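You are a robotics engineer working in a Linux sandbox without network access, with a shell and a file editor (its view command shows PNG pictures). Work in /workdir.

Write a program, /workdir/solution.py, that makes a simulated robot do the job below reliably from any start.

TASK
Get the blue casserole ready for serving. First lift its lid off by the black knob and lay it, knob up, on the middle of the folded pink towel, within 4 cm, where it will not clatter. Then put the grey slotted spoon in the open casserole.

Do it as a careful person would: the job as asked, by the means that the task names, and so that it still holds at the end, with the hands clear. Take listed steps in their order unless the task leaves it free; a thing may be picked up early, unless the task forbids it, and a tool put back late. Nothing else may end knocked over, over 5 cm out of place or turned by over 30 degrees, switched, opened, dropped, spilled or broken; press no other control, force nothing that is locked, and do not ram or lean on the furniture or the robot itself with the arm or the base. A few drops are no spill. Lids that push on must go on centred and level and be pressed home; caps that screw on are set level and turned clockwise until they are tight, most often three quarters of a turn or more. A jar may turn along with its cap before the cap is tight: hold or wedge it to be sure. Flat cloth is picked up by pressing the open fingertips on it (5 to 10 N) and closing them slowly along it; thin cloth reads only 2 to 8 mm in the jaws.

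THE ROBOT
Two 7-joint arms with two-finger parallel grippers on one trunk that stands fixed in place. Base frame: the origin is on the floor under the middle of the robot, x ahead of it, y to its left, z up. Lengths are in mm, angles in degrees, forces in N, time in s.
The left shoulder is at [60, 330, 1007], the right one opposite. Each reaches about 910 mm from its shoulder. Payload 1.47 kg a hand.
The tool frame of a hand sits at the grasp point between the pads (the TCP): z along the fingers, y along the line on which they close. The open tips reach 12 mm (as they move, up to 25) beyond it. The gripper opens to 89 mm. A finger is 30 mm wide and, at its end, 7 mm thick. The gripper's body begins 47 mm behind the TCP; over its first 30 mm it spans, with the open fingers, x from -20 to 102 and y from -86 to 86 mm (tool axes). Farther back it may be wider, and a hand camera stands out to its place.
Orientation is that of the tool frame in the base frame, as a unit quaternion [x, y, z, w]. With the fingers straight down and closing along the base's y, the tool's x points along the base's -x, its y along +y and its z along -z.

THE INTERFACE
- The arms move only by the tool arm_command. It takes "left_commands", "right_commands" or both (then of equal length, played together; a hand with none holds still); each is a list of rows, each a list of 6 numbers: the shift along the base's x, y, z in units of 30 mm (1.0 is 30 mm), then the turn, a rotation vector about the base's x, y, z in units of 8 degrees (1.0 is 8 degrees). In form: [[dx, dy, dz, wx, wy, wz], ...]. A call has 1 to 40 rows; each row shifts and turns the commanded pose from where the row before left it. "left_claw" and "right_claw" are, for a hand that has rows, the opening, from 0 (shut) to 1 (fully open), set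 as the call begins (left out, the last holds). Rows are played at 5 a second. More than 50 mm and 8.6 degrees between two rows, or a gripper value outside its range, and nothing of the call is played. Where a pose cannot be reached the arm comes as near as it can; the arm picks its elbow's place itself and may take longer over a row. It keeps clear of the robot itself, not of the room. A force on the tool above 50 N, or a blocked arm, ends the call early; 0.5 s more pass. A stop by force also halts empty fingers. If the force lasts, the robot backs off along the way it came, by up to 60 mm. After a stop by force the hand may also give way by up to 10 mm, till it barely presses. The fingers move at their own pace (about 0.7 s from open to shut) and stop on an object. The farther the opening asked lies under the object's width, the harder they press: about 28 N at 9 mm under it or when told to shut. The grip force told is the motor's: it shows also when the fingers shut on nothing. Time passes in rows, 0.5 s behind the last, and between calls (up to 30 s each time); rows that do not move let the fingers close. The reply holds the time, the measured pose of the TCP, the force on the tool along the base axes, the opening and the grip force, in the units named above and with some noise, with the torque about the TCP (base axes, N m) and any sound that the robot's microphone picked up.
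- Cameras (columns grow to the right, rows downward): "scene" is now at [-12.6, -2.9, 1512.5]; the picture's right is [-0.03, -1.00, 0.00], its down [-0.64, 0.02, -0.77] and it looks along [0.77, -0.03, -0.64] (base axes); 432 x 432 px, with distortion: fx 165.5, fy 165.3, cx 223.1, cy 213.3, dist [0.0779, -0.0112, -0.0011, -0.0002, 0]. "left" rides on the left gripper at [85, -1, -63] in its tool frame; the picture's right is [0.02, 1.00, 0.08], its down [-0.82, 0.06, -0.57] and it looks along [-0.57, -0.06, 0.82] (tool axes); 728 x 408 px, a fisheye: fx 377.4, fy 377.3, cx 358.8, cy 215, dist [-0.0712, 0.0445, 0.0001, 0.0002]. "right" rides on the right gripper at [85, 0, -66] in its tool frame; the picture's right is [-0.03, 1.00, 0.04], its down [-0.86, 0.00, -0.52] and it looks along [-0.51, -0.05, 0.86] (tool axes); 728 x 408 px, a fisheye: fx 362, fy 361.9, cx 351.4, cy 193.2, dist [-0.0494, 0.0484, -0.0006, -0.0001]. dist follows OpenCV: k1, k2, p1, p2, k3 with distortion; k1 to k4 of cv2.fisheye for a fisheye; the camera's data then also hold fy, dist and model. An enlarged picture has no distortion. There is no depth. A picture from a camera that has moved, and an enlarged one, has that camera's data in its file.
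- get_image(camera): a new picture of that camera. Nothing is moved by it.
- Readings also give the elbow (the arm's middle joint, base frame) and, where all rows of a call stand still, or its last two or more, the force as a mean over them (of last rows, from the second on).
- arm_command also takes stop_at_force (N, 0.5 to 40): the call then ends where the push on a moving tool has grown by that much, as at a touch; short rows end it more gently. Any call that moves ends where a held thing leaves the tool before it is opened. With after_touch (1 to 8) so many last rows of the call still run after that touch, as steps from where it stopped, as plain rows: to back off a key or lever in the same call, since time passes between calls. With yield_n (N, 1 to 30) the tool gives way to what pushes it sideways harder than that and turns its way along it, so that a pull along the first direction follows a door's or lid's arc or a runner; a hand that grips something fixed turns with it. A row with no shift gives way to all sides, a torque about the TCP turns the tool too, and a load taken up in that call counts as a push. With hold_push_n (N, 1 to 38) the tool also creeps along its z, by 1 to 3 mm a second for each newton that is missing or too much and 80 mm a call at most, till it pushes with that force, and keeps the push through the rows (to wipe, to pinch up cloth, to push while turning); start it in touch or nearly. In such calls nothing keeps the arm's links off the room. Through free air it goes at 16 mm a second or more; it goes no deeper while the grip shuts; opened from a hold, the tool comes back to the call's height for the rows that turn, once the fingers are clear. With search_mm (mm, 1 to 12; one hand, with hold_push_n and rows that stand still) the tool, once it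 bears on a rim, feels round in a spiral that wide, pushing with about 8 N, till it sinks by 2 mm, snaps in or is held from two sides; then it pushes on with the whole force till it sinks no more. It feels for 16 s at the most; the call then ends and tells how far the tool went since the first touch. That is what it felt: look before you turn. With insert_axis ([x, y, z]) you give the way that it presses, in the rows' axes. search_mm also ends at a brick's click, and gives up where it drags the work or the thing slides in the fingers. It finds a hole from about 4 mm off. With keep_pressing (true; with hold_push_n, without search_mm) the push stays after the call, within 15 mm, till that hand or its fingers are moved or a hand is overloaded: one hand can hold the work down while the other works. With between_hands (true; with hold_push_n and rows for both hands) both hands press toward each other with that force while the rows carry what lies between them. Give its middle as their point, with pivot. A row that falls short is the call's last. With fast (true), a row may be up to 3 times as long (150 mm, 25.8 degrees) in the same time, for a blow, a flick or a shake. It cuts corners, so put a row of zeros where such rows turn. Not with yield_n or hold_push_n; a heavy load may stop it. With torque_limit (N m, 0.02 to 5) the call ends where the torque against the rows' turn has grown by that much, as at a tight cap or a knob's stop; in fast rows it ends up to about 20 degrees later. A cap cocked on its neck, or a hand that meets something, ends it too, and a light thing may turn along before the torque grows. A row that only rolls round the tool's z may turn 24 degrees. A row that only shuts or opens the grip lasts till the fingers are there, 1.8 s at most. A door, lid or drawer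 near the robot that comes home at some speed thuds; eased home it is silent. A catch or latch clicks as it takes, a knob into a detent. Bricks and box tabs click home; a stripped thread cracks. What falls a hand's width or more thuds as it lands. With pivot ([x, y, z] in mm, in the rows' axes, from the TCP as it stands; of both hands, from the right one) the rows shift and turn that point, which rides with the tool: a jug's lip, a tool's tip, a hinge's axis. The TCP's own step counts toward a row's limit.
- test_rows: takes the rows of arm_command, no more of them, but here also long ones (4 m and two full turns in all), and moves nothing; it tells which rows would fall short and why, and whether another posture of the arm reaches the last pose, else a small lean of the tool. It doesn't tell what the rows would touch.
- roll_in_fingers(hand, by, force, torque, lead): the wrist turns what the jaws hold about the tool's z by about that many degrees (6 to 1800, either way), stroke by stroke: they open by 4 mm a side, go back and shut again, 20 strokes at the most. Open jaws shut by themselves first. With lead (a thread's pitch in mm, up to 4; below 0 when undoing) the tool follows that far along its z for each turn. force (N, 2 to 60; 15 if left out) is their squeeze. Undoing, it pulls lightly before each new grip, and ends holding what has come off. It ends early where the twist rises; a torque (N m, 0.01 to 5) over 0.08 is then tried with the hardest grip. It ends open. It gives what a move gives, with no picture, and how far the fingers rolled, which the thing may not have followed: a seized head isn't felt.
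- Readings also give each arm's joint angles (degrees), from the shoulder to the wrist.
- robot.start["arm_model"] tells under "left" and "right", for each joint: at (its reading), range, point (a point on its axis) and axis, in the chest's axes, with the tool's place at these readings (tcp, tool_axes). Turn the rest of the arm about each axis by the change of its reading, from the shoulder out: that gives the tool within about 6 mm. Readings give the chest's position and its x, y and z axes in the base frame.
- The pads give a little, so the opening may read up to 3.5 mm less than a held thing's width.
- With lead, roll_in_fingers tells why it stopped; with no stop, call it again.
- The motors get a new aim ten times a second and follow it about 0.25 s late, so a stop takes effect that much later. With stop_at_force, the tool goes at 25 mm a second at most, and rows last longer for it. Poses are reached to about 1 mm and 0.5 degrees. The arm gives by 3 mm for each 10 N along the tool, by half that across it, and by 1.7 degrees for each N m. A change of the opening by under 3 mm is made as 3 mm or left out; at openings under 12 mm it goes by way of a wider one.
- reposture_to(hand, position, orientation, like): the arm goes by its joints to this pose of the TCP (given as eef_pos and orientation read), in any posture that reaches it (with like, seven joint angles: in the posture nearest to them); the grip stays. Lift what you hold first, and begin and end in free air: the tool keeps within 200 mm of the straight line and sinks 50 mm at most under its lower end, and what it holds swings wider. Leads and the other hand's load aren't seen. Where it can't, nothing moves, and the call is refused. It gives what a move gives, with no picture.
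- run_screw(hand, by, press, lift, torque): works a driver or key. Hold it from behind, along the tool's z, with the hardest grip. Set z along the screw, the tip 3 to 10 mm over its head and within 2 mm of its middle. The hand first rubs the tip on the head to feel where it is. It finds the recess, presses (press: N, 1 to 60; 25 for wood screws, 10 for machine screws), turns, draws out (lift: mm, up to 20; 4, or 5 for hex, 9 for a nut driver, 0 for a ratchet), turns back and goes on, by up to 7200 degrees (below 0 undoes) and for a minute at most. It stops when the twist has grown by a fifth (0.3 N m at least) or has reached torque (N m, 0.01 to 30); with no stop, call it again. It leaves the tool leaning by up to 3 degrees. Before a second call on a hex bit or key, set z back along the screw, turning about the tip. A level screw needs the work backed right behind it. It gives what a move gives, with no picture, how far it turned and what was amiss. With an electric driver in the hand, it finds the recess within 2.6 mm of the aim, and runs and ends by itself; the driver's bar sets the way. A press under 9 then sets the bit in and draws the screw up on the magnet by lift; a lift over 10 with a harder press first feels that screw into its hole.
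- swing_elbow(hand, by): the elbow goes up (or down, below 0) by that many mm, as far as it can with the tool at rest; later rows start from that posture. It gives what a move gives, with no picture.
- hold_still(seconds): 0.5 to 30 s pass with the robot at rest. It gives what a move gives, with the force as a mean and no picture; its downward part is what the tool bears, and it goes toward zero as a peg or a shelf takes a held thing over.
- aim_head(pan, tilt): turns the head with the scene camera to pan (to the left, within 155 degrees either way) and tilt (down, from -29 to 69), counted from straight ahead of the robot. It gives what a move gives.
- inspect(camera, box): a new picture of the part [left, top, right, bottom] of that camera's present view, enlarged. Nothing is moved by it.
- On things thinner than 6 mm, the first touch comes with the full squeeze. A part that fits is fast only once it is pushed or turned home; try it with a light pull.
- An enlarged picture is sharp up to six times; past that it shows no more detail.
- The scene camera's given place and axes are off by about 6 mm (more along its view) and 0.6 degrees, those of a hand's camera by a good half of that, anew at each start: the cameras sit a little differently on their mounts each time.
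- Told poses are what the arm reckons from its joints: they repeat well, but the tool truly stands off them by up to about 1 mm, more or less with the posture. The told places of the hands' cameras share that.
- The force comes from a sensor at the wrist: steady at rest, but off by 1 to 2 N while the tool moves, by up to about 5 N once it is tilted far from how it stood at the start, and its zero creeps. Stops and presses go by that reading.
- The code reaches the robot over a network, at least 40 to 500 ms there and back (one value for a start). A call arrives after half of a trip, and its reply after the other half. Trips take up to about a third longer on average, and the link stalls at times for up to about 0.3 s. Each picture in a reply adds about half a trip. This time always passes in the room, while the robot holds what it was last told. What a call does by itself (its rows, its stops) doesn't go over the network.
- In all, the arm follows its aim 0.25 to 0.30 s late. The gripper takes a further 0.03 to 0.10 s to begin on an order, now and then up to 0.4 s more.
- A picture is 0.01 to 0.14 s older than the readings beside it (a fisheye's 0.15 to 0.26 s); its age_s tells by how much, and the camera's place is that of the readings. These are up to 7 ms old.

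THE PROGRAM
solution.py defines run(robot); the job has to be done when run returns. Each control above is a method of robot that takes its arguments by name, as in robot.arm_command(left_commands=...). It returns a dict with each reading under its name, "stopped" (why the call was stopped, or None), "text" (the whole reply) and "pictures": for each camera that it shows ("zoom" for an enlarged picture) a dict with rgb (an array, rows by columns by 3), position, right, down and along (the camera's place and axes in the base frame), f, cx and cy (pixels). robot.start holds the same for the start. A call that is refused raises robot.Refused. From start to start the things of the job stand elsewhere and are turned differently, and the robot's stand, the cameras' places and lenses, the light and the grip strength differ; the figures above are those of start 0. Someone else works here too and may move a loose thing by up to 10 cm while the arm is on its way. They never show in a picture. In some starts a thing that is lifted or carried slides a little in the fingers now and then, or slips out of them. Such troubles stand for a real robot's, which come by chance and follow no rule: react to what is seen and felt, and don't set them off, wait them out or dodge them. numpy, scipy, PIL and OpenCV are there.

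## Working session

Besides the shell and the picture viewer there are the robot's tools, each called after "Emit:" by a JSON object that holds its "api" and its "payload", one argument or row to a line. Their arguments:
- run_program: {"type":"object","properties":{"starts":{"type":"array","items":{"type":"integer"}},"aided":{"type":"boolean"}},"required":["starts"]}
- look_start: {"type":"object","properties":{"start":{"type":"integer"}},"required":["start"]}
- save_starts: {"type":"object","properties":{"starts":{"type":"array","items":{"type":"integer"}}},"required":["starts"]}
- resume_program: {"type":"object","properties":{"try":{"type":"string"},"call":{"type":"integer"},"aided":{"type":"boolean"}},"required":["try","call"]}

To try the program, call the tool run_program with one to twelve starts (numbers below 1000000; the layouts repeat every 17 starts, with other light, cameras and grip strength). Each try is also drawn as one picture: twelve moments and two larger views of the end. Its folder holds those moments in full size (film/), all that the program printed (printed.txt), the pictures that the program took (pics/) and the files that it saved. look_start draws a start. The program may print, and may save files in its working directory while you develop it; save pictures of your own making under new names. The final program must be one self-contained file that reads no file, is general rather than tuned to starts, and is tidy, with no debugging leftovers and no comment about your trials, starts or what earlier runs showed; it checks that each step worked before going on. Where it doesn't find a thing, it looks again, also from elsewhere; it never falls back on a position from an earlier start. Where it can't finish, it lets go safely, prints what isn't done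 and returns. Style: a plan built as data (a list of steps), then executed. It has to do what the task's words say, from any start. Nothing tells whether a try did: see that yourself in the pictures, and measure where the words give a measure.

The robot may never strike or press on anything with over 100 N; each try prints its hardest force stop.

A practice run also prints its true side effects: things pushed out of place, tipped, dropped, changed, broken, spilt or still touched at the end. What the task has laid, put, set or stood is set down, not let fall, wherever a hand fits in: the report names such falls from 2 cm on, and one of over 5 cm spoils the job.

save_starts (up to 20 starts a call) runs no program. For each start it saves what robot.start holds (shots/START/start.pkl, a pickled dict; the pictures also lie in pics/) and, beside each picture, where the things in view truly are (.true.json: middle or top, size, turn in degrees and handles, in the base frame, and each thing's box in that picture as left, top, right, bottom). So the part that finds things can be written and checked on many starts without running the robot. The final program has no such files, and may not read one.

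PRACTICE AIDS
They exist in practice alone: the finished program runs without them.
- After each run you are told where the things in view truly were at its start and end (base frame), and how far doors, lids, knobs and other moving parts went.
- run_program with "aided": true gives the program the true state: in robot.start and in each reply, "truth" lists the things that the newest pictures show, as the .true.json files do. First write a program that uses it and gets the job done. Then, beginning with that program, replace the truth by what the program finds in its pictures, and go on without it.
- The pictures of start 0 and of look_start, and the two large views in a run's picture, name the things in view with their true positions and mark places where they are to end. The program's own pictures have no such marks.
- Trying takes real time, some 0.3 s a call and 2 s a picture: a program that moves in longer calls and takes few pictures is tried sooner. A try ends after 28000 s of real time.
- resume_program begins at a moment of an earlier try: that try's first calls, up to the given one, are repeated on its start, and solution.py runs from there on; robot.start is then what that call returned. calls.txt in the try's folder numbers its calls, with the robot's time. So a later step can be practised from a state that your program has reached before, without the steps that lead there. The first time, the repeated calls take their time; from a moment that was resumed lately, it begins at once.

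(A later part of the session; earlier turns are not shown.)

Emit:
{"api": "run_program", "payload": {
  "starts": [51001,51019,51039,51057,51075,51093,51111,51131,51150,51168,51186,51187]
}}

```text
start 51001: the program ran to its end; ended at 140 s after 76 calls; force stops 0; side effects: none; picture: runs/027_start51001/film.png
truly, at the start (base frame, mm): casserole lid middle [627.0, 28.0, 988.0], turned -8.0 degrees; folded hand towel middle [661.0, -276.0, 880.0], turned -177.0 degrees; slotted spoon middle [575.0, 244.0, 865.0], turned 18.0 degrees; casserole middle [627.0, 28.0, 909.0], turned -8.0 degrees; pad coffee maker lid latch middle [487.0, 546.0, 1101.0], slid to 0.0 (shut 0.0, open 20.0); pad coffee maker brew button middle [493.0, 543.0, 1071.0], slid to -0.0 (shut 0.0, open 3.0); coffee pad middle [452.0, 471.0, 857.0], turned -170.0 degrees; water tank middle [589.0, 478.0, 957.0], turned -177.0 degrees
truly, at the end (base frame, mm): casserole lid middle [658.0, -277.0, 939.0], turned -35.0 degrees; folded hand towel middle [661.0, -276.0, 880.0], turned -177.0 degrees; slotted spoon middle [589.0, 27.0, 934.0], turned 0.0 degrees; casserole middle [627.0, 28.0, 909.0], turned -8.0 degrees; pad coffee maker lid latch middle [487.0, 546.0, 1101.0], slid to 0.0 (shut 0.0, open 20.0); pad coffee maker brew button middle [493.0, 543.0, 1071.0], slid to -0.0 (shut 0.0, open 3.0); pad coffee maker lid middle [553.0, 601.0, 1111.0], turned to -0.0 degrees (shut 0.0, open 100.0); water tank middle [589.0, 478.0, 957.0], turned -177.0 degrees; pad coffee maker middle [590.0, 556.0, 978.0], turned -87.0 degrees; warming plate switch middle [515.0, 492.0, 883.0], slid to 0.0 (shut 0.0, open 20.0); coffee pad middle [452.0, 471.0, 857.0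], turned -170.0 degrees; coffee jug middle [528.0, 597.0, 935.0], turned -87.0 degrees; spray bottle trigger middle [890.0, -473.0, 1079.0], turned to -0.0 degrees (shut 0.0, open 20.0); coffee pad middle [451.0, 560.0, 857.0], turned -177.0 degrees; spray bottle middle [855.0, -485.0, 988.0], turned -161.0 degrees; coffee pad middle [449.0, 658.0, 857.0], turned -157.0 degrees
truly, parts that move: pad coffee maker lid latch slides from 0 (shut) to 20 (open) mm: 0 at the start, 0 to 0 on the way, 0 at the end; pad coffee maker brew button slides from 0 (shut) to 3 (open) mm: -0 at the start, -0 to -0 on the way, -0 at the end; pad coffee maker lid turns from 0 (shut) to 100 (open) degrees: -0 at the start, -0 to -0 on the way, -0 at the end; warming plate switch slides from 0 (shut) to 20 (open) mm: 0 at the start, 0 to 0 on the way, 0 at the end; spray bottle trigger turns from 0 (shut) to 20 (open) degrees: -0 at the start, -0 to -0 on the way, -0 at the end
Done: the lid lies on the towel and the spoon is in the casserole.

start 51019: the program ran to its end; ended at 217 s after 106 calls; force stops 0; side effects: none; picture: runs/027_start51019/film.png
truly, at the start (base frame, mm): casserole lid middle [784.0, 65.0, 995.0], turned 92.0 degrees; folded hand towel middle [659.0, -240.0, 889.0], turned 90.0 degrees; slotted spoon middle [589.0, 282.0, 874.0], turned 172.0 degrees; casserole middle [784.0, 65.0, 917.0], turned 92.0 degrees; pad coffee maker lid latch middle [496.0, 556.0, 1110.0], slid to 0.0 (shut 0.0, open 20.0); pad coffee maker brew button middle [502.0, 553.0, 1081.0], slid to -0.0 (shut 0.0, open 3.0)
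truly, at the end (base frame, mm): casserole lid middle [654.0, -237.0, 947.0], turned 72.0 degrees; folded hand towel middle [659.0, -240.0, 889.0], turned 90.0 degrees; slotted spoon middle [814.0, 42.0, 942.0], turned 141.0 degrees; casserole middle [784.0, 65.0, 917.0], turned 92.0 degrees; pad coffee maker lid latch middle [496.0, 556.0, 1110.0], slid to 0.0 (shut 0.0, open 20.0); pad coffee maker brew button middle [502.0, 553.0, 1081.0], slid to -0.0 (shut 0.0, open 3.0); pad coffee maker lid middle [562.0, 611.0, 1120.0], turned to -0.0 degrees (shut 0.0, open 100.0); water tank middle [598.0, 488.0, 967.0], turned -177.0 degrees; spray bottle trigger middle [838.0, -454.0, 1088.0], turned to -0.0 degrees (shut 0.0, open 20.0); warming plate switch middle [524.0, 501.0, 892.0], slid to 0.0 (shut 0.0, open 20.0); pad coffee maker middle [598.0, 566.0, 988.0], turned -87.0 degrees; coffee pad middle [466.0, 461.0, 867.0], turned 177.0 degrees; coffee jug middle [536.0, 607.0, 944.0], turned -87.0 degrees; coffee pad middle [459.0, 570.0, 867.0], turned -177.0 degrees; spray bottle middle [855.0, -486.0, 997.0], turned -62.0 degrees; coffee pad middle [453.0, 662.0, 867.0], turned -151.0 degrees
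truly, parts that move: pad coffee maker lid latch slides from 0 (shut) to 20 (open) mm: 0 at the start, 0 to 0 on the way, 0 at the end; pad coffee maker brew button slides from 0 (shut) to 3 (open) mm: -0 at the start, -0 to -0 on the way, -0 at the end; pad coffee maker lid turns from 0 (shut) to 100 (open) degrees: -0 at the start, -0 to -0 on the way, -0 at the end; warming plate switch slides from 0 (shut) to 20 (open) mm: 0 at the start, 0 to 0 on the way, 0 at the end; spray bottle trigger turns from 0 (shut) to 20 (open) degrees: -0 at the start, -0 to -0 on the way, -0 at the end
Setback while trying to put the spoon in the casserole: the spoon has slipped out of the fingers
Setback while trying to put the spoon in the casserole: the spoon has slipped out of the fingers
Done: the lid lies on the towel and the spoon is in the casserole.

start 51039: the program ran to its end; ended at 207 s after 96 calls; force stops 0; side effects: none; picture: runs/027_start51039/film.png
truly, at the start (base frame, mm): casserole lid middle [792.0, -127.0, 994.0], turned -4.0 degrees; folded hand towel middle [622.0, -373.0, 884.0], turned -4.0 degrees; slotted spoon middle [739.0, 185.0, 869.0], turned 152.0 degrees; casserole middle [792.0, -127.0, 914.0], turned -4.0 degrees
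truly, at the end (base frame, mm): casserole lid middle [620.0, -369.0, 943.0], turned -24.0 degrees; folded hand towel middle [621.0, -373.0, 884.0], turned -4.0 degrees; slotted spoon middle [822.0, -102.0, 939.0], turned -140.0 degrees; casserole middle [792.0, -127.0, 914.0], turned -4.0 degrees; pad coffee maker lid latch middle [597.0, 466.0, 1105.0], slid to 0.0 (shut 0.0, open 20.0); pad coffee maker brew button middle [602.0, 462.0, 1075.0], slid to -0.0 (shut 0.0, open 3.0); pad coffee maker lid middle [670.0, 510.0, 1115.0], turned to -0.0 degrees (shut 0.0, open 100.0); water tank middle [688.0, 383.0, 961.0], turned 175.0 degrees; warming plate switch middle [617.0, 407.0, 887.0], slid to 0.0 (shut 0.0, open 20.0); pad coffee maker middle [700.0, 460.0, 982.0], turned -95.0 degrees; coffee jug middle [645.0, 510.0, 939.0], turned -95.0 degrees; coffee pad middle [555.0, 395.0, 861.0], turned 159.0 degrees; spray bottle trigger middle [808.0, -509.0, 1083.0], turned to -0.0 degrees (shut 0.0, open 20.0); coffee pad middle [563.0, 484.0, 861.0], turned 175.0 degrees; spray bottle middle [776.0, -526.0, 992.0], turned -152.0 degrees; coffee pad middle [570.0, 562.0, 861.0], turned 175.0 degrees
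truly, parts that move: pad coffee maker lid latch slides from 0 (shut) to 20 (open) mm: 0 at the start, 0 to 0 on the way, 0 at the end; pad coffee maker brew button slides from 0 (shut) to 3 (open) mm: -0 at the start, -0 to -0 on the way, -0 at the end; pad coffee maker lid turns from 0 (shut) to 100 (open) degrees: -0 at the start, -0 to -0 on the way, -0 at the end; warming plate switch slides from 0 (shut) to 20 (open) mm: 0 at the start, 0 to 0 on the way, 0 at the end; spray bottle trigger turns from 0 (shut) to 20 (open) degrees: -0 at the start, -0 to -0 on the way, -0 at the end
Done: the lid lies on the towel and the spoon is in the casserole.

start 51057: the program ran to its end; ended at 215 s after 108 calls; force stops 0; side effects: none; picture: runs/027_start51057/film.png
truly, at the start (base frame, mm): casserole lid middle [762.0, -32.0, 999.0], turned 0.0 degrees; folded hand towel middle [723.0, -294.0, 891.0], turned -12.0 degrees; slotted spoon middle [759.0, 212.0, 876.0], turned 6.0 degrees; casserole middle [762.0, -32.0, 920.0], turned 0.0 degrees
truly, at the end (base frame, mm): casserole lid middle [726.0, -291.0, 950.0], turned -21.0 degrees; folded hand towel middle [723.0, -294.0, 891.0], turned -12.0 degrees; slotted spoon middle [730.0, -11.0, 945.0], turned -30.0 degrees; casserole middle [762.0, -32.0, 920.0], turned 0.0 degrees; pad coffee maker brew button middle [610.0, 508.0, 1082.0], slid to -0.0 (shut 0.0, open 3.0); pad coffee maker lid middle [674.0, 562.0, 1122.0], turned to -0.0 degrees (shut 0.0, open 100.0); water tank middle [701.0, 436.0, 968.0], turned 179.0 degrees; warming plate switch middle [628.0, 455.0, 894.0], slid to 0.0 (shut 0.0, open 20.0); coffee pad middle [568.0, 450.0, 868.0], turned 179.0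 degrees; pad coffee maker middle [707.0, 514.0, 989.0], turned -91.0 degrees; coffee jug middle [648.0, 560.0, 946.0], turned -91.0 degrees; coffee pad middle [569.0, 528.0, 868.0], turned 179.0 degrees; spray bottle trigger middle [853.0, -531.0, 1090.0], turned to -0.0 degrees (shut 0.0, open 20.0); coffee pad middle [570.0, 606.0, 868.0], turned 179.0 degrees; spray bottle middle [818.0, -542.0, 999.0], turned -163.0 degrees
truly, parts that move: pad coffee maker lid latch slides from 0 (shut) to 20 (open) mm: 0 at the start, 0 to 0 on the way, 0 at the end; pad coffee maker brew button slides from 0 (shut) to 3 (open) mm: -0 at the start, -0 to -0 on the way, -0 at the end; pad coffee maker lid turns from 0 (shut) to 100 (open) degrees: -0 at the start, -0 to -0 on the way, -0 at the end; warming plate switch slides from 0 (shut) to 20 (open) mm: 0 at the start, 0 to 0 on the way, 0 at the end; spray bottle trigger turns from 0 (shut) to 20 (open) degrees: -0 at the start, -0 to -0 on the way, -0 at the end; hand vacuum power button slides from 0 (shut) to 2 (open) mm: -0 at the start, -0 to -0 on the way, -0 at the end
Setback while trying to put the spoon in the casserole: the spoon has slipped out of the fingers
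Setback while trying to put the spoon in the casserole: the spoon has slipped out of the fingers
Done: the lid lies on the towel and the spoon is in the casserole.

start 51075: the program ran to its end; ended at 196 s after 99 calls; force stops 0; side effects: none; picture: runs/027_start51075/film.png
truly, at the start (base frame, mm): casserole lid middle [721.0, -53.0, 991.0], turned -164.0 degrees; folded hand towel middle [640.0, -361.0, 893.0], turned 175.0 degrees; slotted spoon middle [652.0, 264.0, 877.0], turned 154.0 degrees; casserole middle [721.0, -53.0, 918.0], turned -164.0 degrees
truly, at the end (base frame, mm): casserole lid middle [637.0, -364.0, 949.0], turned 170.0 degrees; folded hand towel middle [640.0, -361.0, 893.0], turned 175.0 degrees; slotted spoon middle [742.0, -83.0, 941.0], turned 120.0 degrees; casserole middle [721.0, -53.0, 918.0], turned -164.0 degrees; pad coffee maker lid latch middle [594.0, 478.0, 1114.0], slid to 0.0 (shut 0.0, open 20.0); pad coffee maker brew button middle [600.0, 474.0, 1084.0], slid to -0.0 (shut 0.0, open 3.0); pad coffee maker lid middle [668.0, 522.0, 1124.0], turned to -0.0 degrees (shut 0.0, open 100.0); water tank middle [684.0, 395.0, 970.0], turned 175.0 degrees; warming plate switch middle [613.0, 420.0, 896.0], slid to 0.0 (shut 0.0, open 20.0); pad coffee maker middle [697.0, 472.0, 991.0], turned -95.0 degrees; coffee jug middle [642.0, 522.0, 948.0], turned -95.0 degrees; coffee pad middle [553.0, 419.0, 870.0], turned 175.0 degrees; coffee pad middle [561.0, 497.0, 870.0], turned 175.0 degrees; spray bottle trigger middle [842.0, -543.0, 1092.0], turned to -0.0 degrees (shut 0.0, open 20.0); coffee pad middle [568.0, 574.0, 870.0], turned 175.0 degrees; spray bottle middle [805.0,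 -549.0, 1001.0], turned -170.0 degrees
truly, parts that move: pad coffee maker lid latch slides from 0 (shut) to 20 (open) mm: 0 at the start, 0 to 0 on the way, 0 at the end; pad coffee maker brew button slides from 0 (shut) to 3 (open) mm: -0 at the start, -0 to -0 on the way, -0 at the end; pad coffee maker lid turns from 0 (shut) to 100 (open) degrees: -0 at the start, -0 to -0 on the way, -0 at the end; warming plate switch slides from 0 (shut) to 20 (open) mm: 0 at the start, 0 to 0 on the way, 0 at the end; spray bottle trigger turns from 0 (shut) to 20 (open) degrees: -0 at the start, -0 to -0 on the way, -0 at the end
Setback while trying to put the spoon in the casserole: the spoon isn't under the hand
Setback while trying to put the spoon in the casserole: the spoon has slipped out of the fingers
Done: the lid lies on the towel and the spoon is in the casserole.

start 51093: the program ran to its end; ended at 127 s after 76 calls; force stops 0; side effects: none; picture: runs/027_start51093/film.png
truly, at the start (base frame, mm): casserole lid middle [769.0, 4.0, 996.0], turned 160.0 degrees; folded hand towel middle [690.0, -313.0, 889.0], turned 177.0 degrees; slotted spoon middle [703.0, 335.0, 873.0], turned -172.0 degrees; casserole middle [769.0, 4.0, 918.0], turned 160.0 degrees
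truly, at the end (base frame, mm): casserole lid middle [687.0, -313.0, 947.0], turned 136.0 degrees; folded hand towel middle [690.0, -313.0, 889.0], turned 177.0 degrees; slotted spoon middle [796.0, -24.0, 943.0], turned 130.0 degrees; casserole middle [769.0, 4.0, 918.0], turned 160.0 degrees; pad coffee maker lid latch middle [606.0, 524.0, 1110.0], slid to 0.0 (shut 0.0, open 20.0); pad coffee maker brew button middle [611.0, 520.0, 1080.0], slid to -0.0 (shut 0.0, open 3.0); water tank middle [700.0, 445.0, 966.0], turned 177.0 degrees; spray bottle trigger middle [822.0, -455.0, 1087.0], turned to -0.0 degrees (shut 0.0, open 20.0); warming plate switch middle [628.0, 466.0, 891.0], slid to 0.0 (shut 0.0, open 20.0); coffee pad middle [563.0, 454.0, 866.0], turned -160.0 degrees; pad coffee maker middle [708.0, 522.0, 987.0], turned -93.0 degrees; coffee jug middle [652.0, 570.0, 944.0], turned -93.0 degrees; coffee pad middle [571.0, 541.0, 866.0], turned 177.0 degrees; spray bottle middle [810.0, -490.0, 997.0], turned -109.0 degrees; coffee pad middle [570.0, 639.0, 866.0], turned 162.0 degrees
truly, parts that move: pad coffee maker lid latch slides from 0 (shut) to 20 (open) mm: 0 at the start, 0 to 0 on the way, 0 at the end; pad coffee maker brew button slides from 0 (shut) to 3 (open) mm: -0 at the start, -0 to -0 on the way, -0 at the end; pad coffee maker lid turns from 0 (shut) to 100 (open) degrees: -0 at the start, -0 to -0 on the way, -0 at the end; warming plate switch slides from 0 (shut) to 20 (open) mm: 0 at the start, 0 to 0 on the way, 0 at the end; spray bottle trigger turns from 0 (shut) to 20 (open) degrees: -0 at the start, -0 to -0 on the way, -0 at the end
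Done: the lid lies on the towel and the spoon is in the casserole.

start 51111: the program ran to its end; ended at 121 s after 76 calls; force stops 0; side effects: none; picture: runs/027_start51111/film.png
truly, at the start (base frame, mm): casserole lid middle [734.0, 6.0, 984.0], turned 170.0 degrees; folded hand towel middle [665.0, -336.0, 878.0], turned -82.0 degrees; slotted spoon middle [602.0, 325.0, 863.0], turned -22.0 degrees; casserole middle [734.0, 6.0, 907.0], turned 170.0 degrees; pad coffee maker lid latch middle [524.0, 542.0, 1099.0], slid to 0.0 (shut 0.0, open 20.0); pad coffee maker brew button middle [530.0, 539.0, 1070.0], slid to -0.0 (shut 0.0, open 3.0)
truly, at the end (base frame, mm): casserole lid middle [667.0, -336.0, 936.0], turned 143.0 degrees; folded hand towel middle [665.0, -336.0, 878.0], turned -82.0 degrees; slotted spoon middle [698.0, 18.0, 931.0], turned -21.0 degrees; casserole middle [734.0, 6.0, 907.0], turned 170.0 degrees; pad coffee maker lid latch middle [524.0, 542.0, 1099.0], slid to 0.0 (shut 0.0, open 20.0); pad coffee maker brew button middle [530.0, 539.0, 1070.0], slid to -0.0 (shut 0.0, open 3.0); pad coffee maker lid middle [590.0, 596.0, 1109.0], turned to -0.0 degrees (shut 0.0, open 100.0); water tank middle [625.0, 473.0, 956.0], turned -177.0 degrees; warming plate switch middle [551.0, 487.0, 881.0], slid to 0.0 (shut 0.0, open 20.0); pad coffee maker middle [626.0, 551.0, 977.0], turned -87.0 degrees; coffee pad middle [491.0, 478.0, 856.0], turned -177.0 degrees; coffee jug middle [565.0, 593.0, 933.0], turned -87.0 degrees; spray bottle trigger middle [918.0, -443.0, 1077.0], turned to -0.0 degrees (shut 0.0, open 20.0); coffee pad middle [488.0, 556.0, 856.0], turned -177.0 degrees; spray bottle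 middle [922.0, -480.0, 986.0], turned -83.0 degrees; coffee pad middle [484.0, 670.0, 856.0], turned 164.0 degrees
truly, parts that move: pad coffee maker lid latch slides from 0 (shut) to 20 (open) mm: 0 at the start, 0 to 0 on the way, 0 at the end; pad coffee maker brew button slides from 0 (shut) to 3 (open) mm: -0 at the start, -0 to -0 on the way, -0 at the end; pad coffee maker lid turns from 0 (shut) to 100 (open) degrees: -0 at the start, -0 to -0 on the way, -0 at the end; warming plate switch slides from 0 (shut) to 20 (open) mm: 0 at the start, 0 to 0 on the way, 0 at the end; spray bottle trigger turns from 0 (shut) to 20 (open) degrees: -0 at the start, -0 to -0 on the way, -0 at the end
Done: the lid lies on the towel and the spoon is in the casserole.

start 51131: the program ran to its end; ended at 124 s after 74 calls; force stops 0; side effects: none; picture: runs/027_start51131/film.png
truly, at the start (base frame, mm): casserole lid middle [715.0, 75.0, 984.0], turned -2.0 degrees; folded hand towel middle [722.0, -239.0, 885.0], turned 18.0 degrees; slotted spoon middle [755.0, 248.0, 869.0], turned 5.0 degrees; casserole middle [715.0, 75.0, 910.0], turned -2.0 degrees
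truly, at the end (base frame, mm): casserole lid middle [721.0, -235.0, 941.0], turned -26.0 degrees; folded hand towel middle [722.0, -239.0, 885.0], turned 18.0 degrees; slotted spoon middle [679.0, 81.0, 934.0], turned -10.0 degrees; casserole middle [715.0, 75.0, 910.0], turned -2.0 degrees; pad coffee maker lid latch middle [578.0, 576.0, 1106.0], slid to 0.0 (shut 0.0, open 20.0); pad coffee maker brew button middle [584.0, 572.0, 1076.0], slid to -0.0 (shut 0.0, open 3.0); pad coffee maker lid middle [647.0, 627.0, 1116.0], turned to -0.0 degrees (shut 0.0, open 100.0); water tank middle [677.0, 503.0, 962.0], turned -179.0 degrees; warming plate switch middle [604.0, 520.0, 888.0], slid to 0.0 (shut 0.0, open 20.0); coffee pad middle [545.0, 505.0, 862.0], turned -173.0 degrees; spray bottle trigger middle [911.0, -376.0, 1083.0], turned to -0.0 degrees (shut 0.0, open 20.0); pad coffee maker middle [681.0, 581.0, 983.0], turned -89.0 degrees; coffee jug middle [621.0, 625.0, 940.0], turned -89.0 degrees; coffee pad middle [543.0, 591.0, 862.0], turned -179.0 degrees; spray bottle middle [881.0, -396.0, 993.0], turned -146.0 degrees; coffee pad middle [542.0, 669.0, 862.0], turned -179.0 degrees
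truly, parts that move: pad coffee maker lid latch slides from 0 (shut) to 20 (open) mm: 0 at the start, 0 to 0 on the way, 0 at the end; pad coffee maker brew button slides from 0 (shut) to 3 (open) mm: -0 at the start, -0 to -0 on the way, -0 at the end; pad coffee maker lid turns from 0 (shut) to 100 (open) degrees: -0 at the start, -0 to -0 on the way, -0 at the end; warming plate switch slides from 0 (shut) to 20 (open) mm: 0 at the start, 0 to 0 on the way, 0 at the end; spray bottle trigger turns from 0 (shut) to 20 (open) degrees: -0 at the start, -0 to -0 on the way, -0 at the end
Done: the lid lies on the towel and the spoon is in the casserole.

start 51150: the program ran to its end; ended at 154 s after 88 calls; force stops 0; side effects: none; picture: runs/027_start51150/film.png
truly, at the start (base frame, mm): casserole lid middle [547.0, 482.0, 1001.0], turned -44.0 degrees; folded hand towel middle [686.0, 238.0, 893.0], turned -136.0 degrees; slotted spoon middle [268.0, 646.0, 878.0], turned 72.0 degrees; casserole middle [547.0, 482.0, 922.0], turned -44.0 degrees; donated book middle [497.0, 659.0, 1551.0], turned -46.0 degrees; donated book middle [554.0, 612.0, 1559.0], turned -46.0 degrees; donated book middle [516.0, 647.0, 1562.0], turned -46.0 degrees; donated book middle [570.0, 597.0, 1561.0], turned -46.0 degrees; donated book middle [597.0, 564.0, 1557.0], turned -46.0 degrees
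truly, at the end (base frame, mm): casserole lid middle [692.0, 228.0, 952.0], turned -72.0 degrees; folded hand towel middle [686.0, 238.0, 893.0], turned -137.0 degrees; slotted spoon middle [520.0, 454.0, 947.0], turned 49.0 degrees; casserole middle [547.0, 482.0, 922.0], turned -44.0 degrees; water tank middle [145.0, 769.0, 971.0], turned -136.0 degrees; donated book middle [497.0, 659.0, 1551.0], turned -46.0 degrees; donated book middle [451.0, 716.0, 1563.0], turned -46.0 degrees; donated book middle [418.0, 751.0, 1557.0], turned -46.0 degrees; donated book middle [483.0, 679.0, 1565.0], turned -46.0 degrees; donated book middle [468.0, 704.0, 1564.0], turned -46.0 degrees; donated book middle [516.0, 647.0, 1562.0], turned -46.0 degrees; donated book middle [439.0, 734.0, 1565.0], turned -46.0 degrees; donated book middle [364.0, 787.0, 1550.0], turned -46.0 degrees; pad coffee maker brew button middle [30.0, 757.0, 1085.0], slid to -0.0 (shut 0.0, open 3.0); donated book middle [537.0, 632.0, 1565.0], turned -46.0 degrees; donated book middle [554.0, 612.0, 1559.0], turned -46.0 degrees
truly, parts that move: spray bottle trigger turns from 0 (shut) to 20 (open) degrees: -0 at the start, -0 to -0 on the way, -0 at the end; pad coffee maker lid latch slides from 0 (shut) to 20 (open) mm: 0 at the start, 0 to 0 on the way, 0 at the end; pad coffee maker lid turns from 0 (shut) to 100 (open) degrees: -0 at the start, -0 to -0 on the way, -0 at the end; pad coffee maker brew button slides from 0 (shut) to 3 (open) mm: -0 at the start, -0 to -0 on the way, -0 at the end; warming plate switch slides from 0 (shut) to 20 (open) mm: 0 at the start, 0 to 0 on the way, 0 at the end; hand vacuum power button slides from 0 (shut) to 2 (open) mm: -0 at the start, -0 to -0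 on the way, -0 at the end
Setback while trying to put the spoon in the casserole: the spoon has slipped out of the fingers
Done: the lid lies on the towel and the spoon is in the casserole.

start 51168: the program ran to its end; ended at 135 s after 74 calls; force stops 0; side effects: none; picture: runs/027_start51168/film.png
truly, at the start (base frame, mm): casserole lid middle [723.0, 59.0, 1003.0], turned 164.0 degrees; folded hand towel middle [729.0, -239.0, 895.0], turned -174.0 degrees; slotted spoon middle [664.0, 301.0, 880.0], turned 19.0 degrees; casserole middle [723.0, 59.0, 924.0], turned 164.0 degrees
truly, at the end (base frame, mm): casserole lid middle [726.0, -240.0, 954.0], turned 142.0 degrees; folded hand towel middle [729.0, -239.0, 895.0], turned -174.0 degrees; slotted spoon middle [686.0, 71.0, 949.0], turned -17.0 degrees; casserole middle [723.0, 59.0, 924.0], turned 164.0 degrees; pad coffee maker lid latch middle [518.0, 575.0, 1117.0], slid to 0.0 (shut 0.0, open 20.0); pad coffee maker brew button middle [524.0, 572.0, 1087.0], slid to -0.0 (shut 0.0, open 3.0); pad coffee maker lid middle [582.0, 632.0, 1126.0], turned to -0.0 degrees (shut 0.0, open 100.0); water tank middle [623.0, 511.0, 973.0], turned -174.0 degrees; coffee pad middle [488.0, 460.0, 873.0], turned 155.0 degrees; pad coffee maker middle [620.0, 589.0, 994.0], turned -84.0 degrees; spray bottle trigger middle [915.0, -410.0, 1094.0], turned to -0.0 degrees (shut 0.0, open 20.0); coffee jug middle [556.0, 627.0, 950.0], turned -84.0 degrees; coffee pad middle [481.0, 586.0, 873.0], turned -174.0 degrees; spray bottle middle [916.0, -447.0, 1004.0], turned -89.0 degrees; coffee pad middle [465.0, 681.0, 873.0], turned -178.0 degrees
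truly, parts that move: pad coffee maker lid latch slides from 0 (shut) to 20 (open) mm: 0 at the start, 0 to 0 on the way, 0 at the end; pad coffee maker brew button slides from 0 (shut) to 3 (open) mm: -0 at the start, -0 to -0 on the way, -0 at the end; pad coffee maker lid turns from 0 (shut) to 100 (open) degrees: -0 at the start, -0 to -0 on the way, -0 at the end; warming plate switch slides from 0 (shut) to 20 (open) mm: 0 at the start, 0 to 0 on the way, 0 at the end; spray bottle trigger turns from 0 (shut) to 20 (open) degrees: -0 at the start, -0 to -0 on the way, -0 at the end
Done: the lid lies on the towel and the spoon is in the casserole.

start 51186: the program ran to its end; ended at 127 s after 76 calls; force stops 0; side effects: none; picture: runs/027_start51186/film.png
truly, at the start (base frame, mm): casserole lid middle [551.0, 586.0, 1000.0], turned -132.0 degrees; folded hand towel middle [696.0, 319.0, 892.0], turned -133.0 degrees; slotted spoon middle [420.0, 714.0, 877.0], turned -128.0 degrees; casserole middle [551.0, 586.0, 921.0], turned -132.0 degrees
truly, at the end (base frame, mm): casserole lid middle [696.0, 314.0, 951.0], turned -161.0 degrees; folded hand towel middle [696.0, 319.0, 892.0], turned -133.0 degrees; slotted spoon middle [589.0, 594.0, 946.0], turned -168.0 degrees; casserole middle [551.0, 586.0, 921.0], turned -132.0 degrees; water tank middle [125.0, 817.0, 970.0], turned -133.0 degrees; donated book middle [482.0, 728.0, 1550.0], turned -43.0 degrees; pad coffee maker brew button middle [10.0, 798.0, 1084.0], slid to -0.0 (shut 0.0, open 3.0); donated book middle [467.0, 748.0, 1564.0], turned -43.0 degrees; donated book middle [434.0, 783.0, 1562.0], turned -43.0 degrees; donated book middle [451.0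, 771.0, 1563.0], turned -43.0 degrees; donated book middle [502.0, 717.0, 1561.0], turned -43.0 degrees; donated book middle [398.0, 815.0, 1556.0], turned -43.0 degrees; donated book middle [420.0, 799.0, 1564.0], turned -43.0 degrees; donated book middle [524.0, 704.0, 1564.0], turned -43.0 degrees; donated book middle [342.0, 848.0, 1549.0], turned -43.0 degrees; donated book middle [542.0, 685.0, 1558.0], turned -43.0 degrees
truly, parts that move: spray bottle trigger turns from 0 (shut) to 20 (open) degrees: -0 at the start, -0 to -0 on the way, -0 at the end; warming plate switch slides from 0 (shut) to 20 (open) mm: 0 at the start, 0 to 0 on the way, 0 at the end; pad coffee maker lid latch slides from 0 (shut) to 20 (open) mm: 0 at the start, 0 to 0 on the way, 0 at the end; pad coffee maker brew button slides from 0 (shut) to 3 (open) mm: -0 at the start, -0 to -0 on the way, -0 at the end; pad coffee maker lid turns from 0 (shut) to 100 (open) degrees: -0 at the start, -0 to -0 on the way, -0 at the end
Done: the lid lies on the towel and the spoon is in the casserole.

start 51187: the program ran to its end; ended at 156 s after 74 calls; force stops 0; side effects: none; picture: runs/027_start51187/film.png
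truly, at the start (base frame, mm): casserole lid middle [631.0, -4.0, 986.0], turned -163.0 degrees; folded hand towel middle [667.0, -314.0, 885.0], turned 179.0 degrees; slotted spoon middle [616.0, 260.0, 870.0], turned -164.0 degrees; casserole middle [631.0, -4.0, 912.0], turned -163.0 degrees; pad coffee maker lid latch middle [555.0, 519.0, 1107.0], slid to 0.0 (shut 0.0, open 20.0); pad coffee maker brew button middle [561.0, 515.0, 1077.0], slid to -0.0 (shut 0.0, open 3.0)
truly, at the end (base frame, mm): casserole lid middle [664.0, -316.0, 942.0], turned 169.0 degrees; folded hand towel middle [667.0, -314.0, 885.0], turned 179.0 degrees; slotted spoon middle [661.0, -25.0, 935.0], turned 150.0 degrees; casserole middle [631.0, -4.0, 912.0], turned -163.0 degrees; pad coffee maker lid latch middle [555.0, 519.0, 1107.0], slid to 0.0 (shut 0.0, open 20.0); pad coffee maker brew button middle [561.0, 515.0, 1077.0], slid to -0.0 (shut 0.0, open 3.0); pad coffee maker lid middle [625.0, 569.0, 1116.0], turned to -0.0 degrees (shut 0.0, open 100.0); water tank middle [652.0, 443.0, 963.0], turned 179.0 degrees; spray bottle trigger middle [780.0, -471.0, 1084.0], turned to -0.0 degrees (shut 0.0, open 20.0); warming plate switch middle [579.0, 462.0, 888.0], slid to 0.0 (shut 0.0, open 20.0); pad coffee maker middle [658.0, 521.0, 984.0], turned -91.0 degrees; coffee pad middle [519.0, 457.0, 863.0], turned 179.0 degrees; coffee jug middle [599.0, 567.0, 940.0], turned -91.0 degrees; coffee pad middle [520.0, 535.0, 863.0], turned 179.0 degrees; spray bottle middle [773.0, -507.0, 994.0], turned -101.0 degrees; coffee pad middle [521.0, 613.0, 863.0], turned 179.0 degrees
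truly, parts that move: pad coffee maker lid latch slides from 0 (shut) to 20 (open) mm: 0 at the start, 0 to 0 on the way, 0 at the end; pad coffee maker brew button slides from 0 (shut) to 3 (open) mm: -0 at the start, -0 to -0 on the way, -0 at the end; pad coffee maker lid turns from 0 (shut) to 100 (open) degrees: -0 at the start, -0 to -0 on the way, -0 at the end; warming plate switch slides from 0 (shut) to 20 (open) mm: 0 at the start, 0 to 0 on the way, 0 at the end; spray bottle trigger turns from 0 (shut) to 20 (open) degrees: -0 at the start, -0 to -0 on the way, -0 at the end; hand vacuum power button slides from 0 (shut) to 2 (open) mm: -0 at the start, -0 to -0 on the way, -0 at the end
Done: the lid lies on the towel and the spoon is in the casserole.
```

```bash
cd /workdir && cmp solution.py /tmp/final1.py && echo same && python -m py_compile solution.py && wc -l solution.py && grep -nE "open\(|truth|imwrite|\.save\(|pickle|start ?[0-9]{1,}|TODO|DEBUG" solution.py; ls runs | grep 027
```

```text
same
1613 solution.py
027_start51001
027_start51019
027_start51039
027_start51057
027_start51075
027_start51093
027_start51111
027_start51131
027_start51150
027_start51168
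027_start51186
027_start51187
```

View /workdir/runs/027_start51057/film.png

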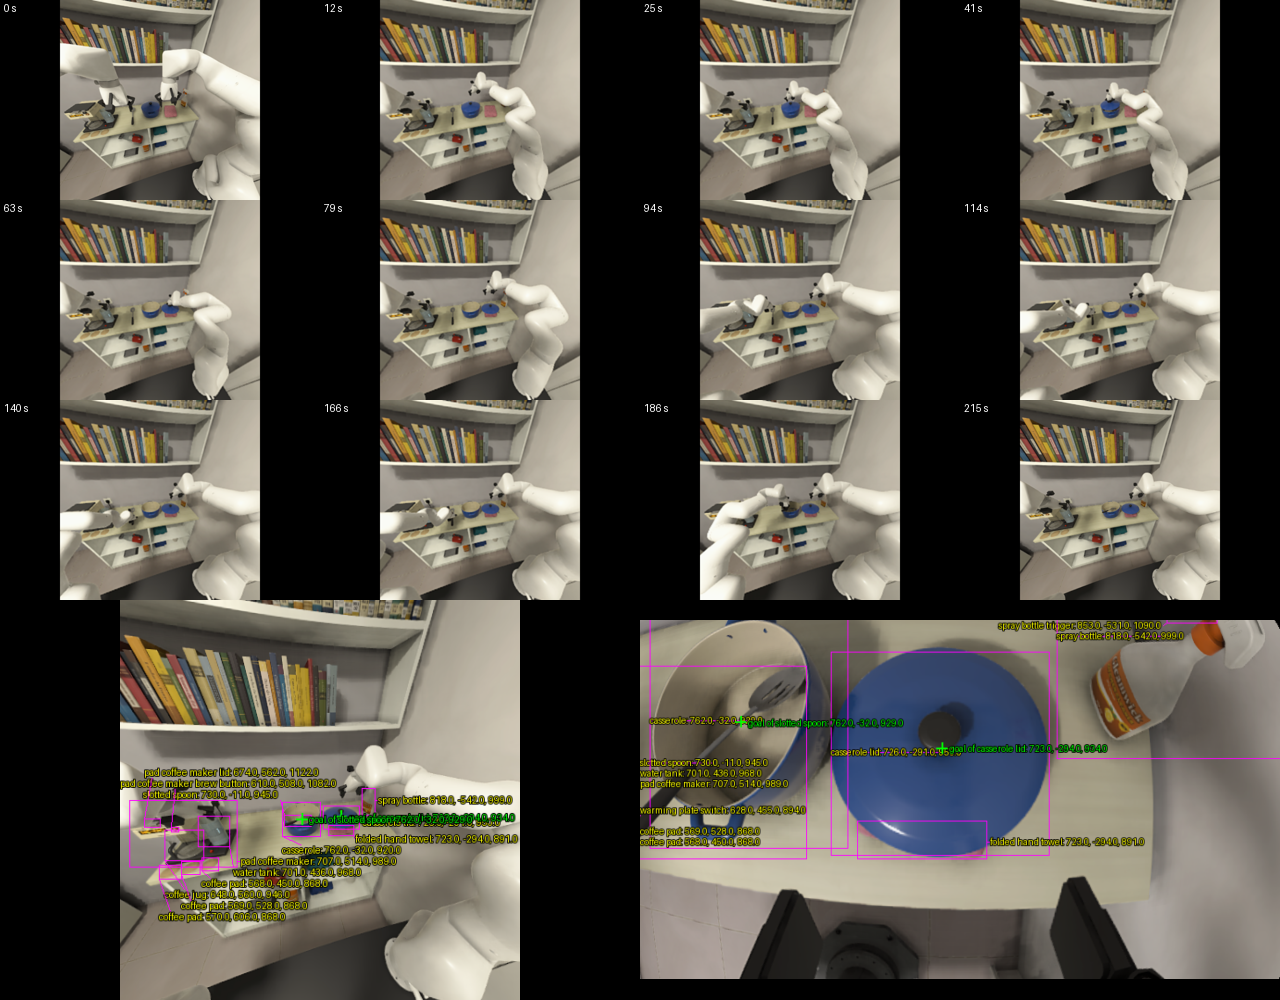

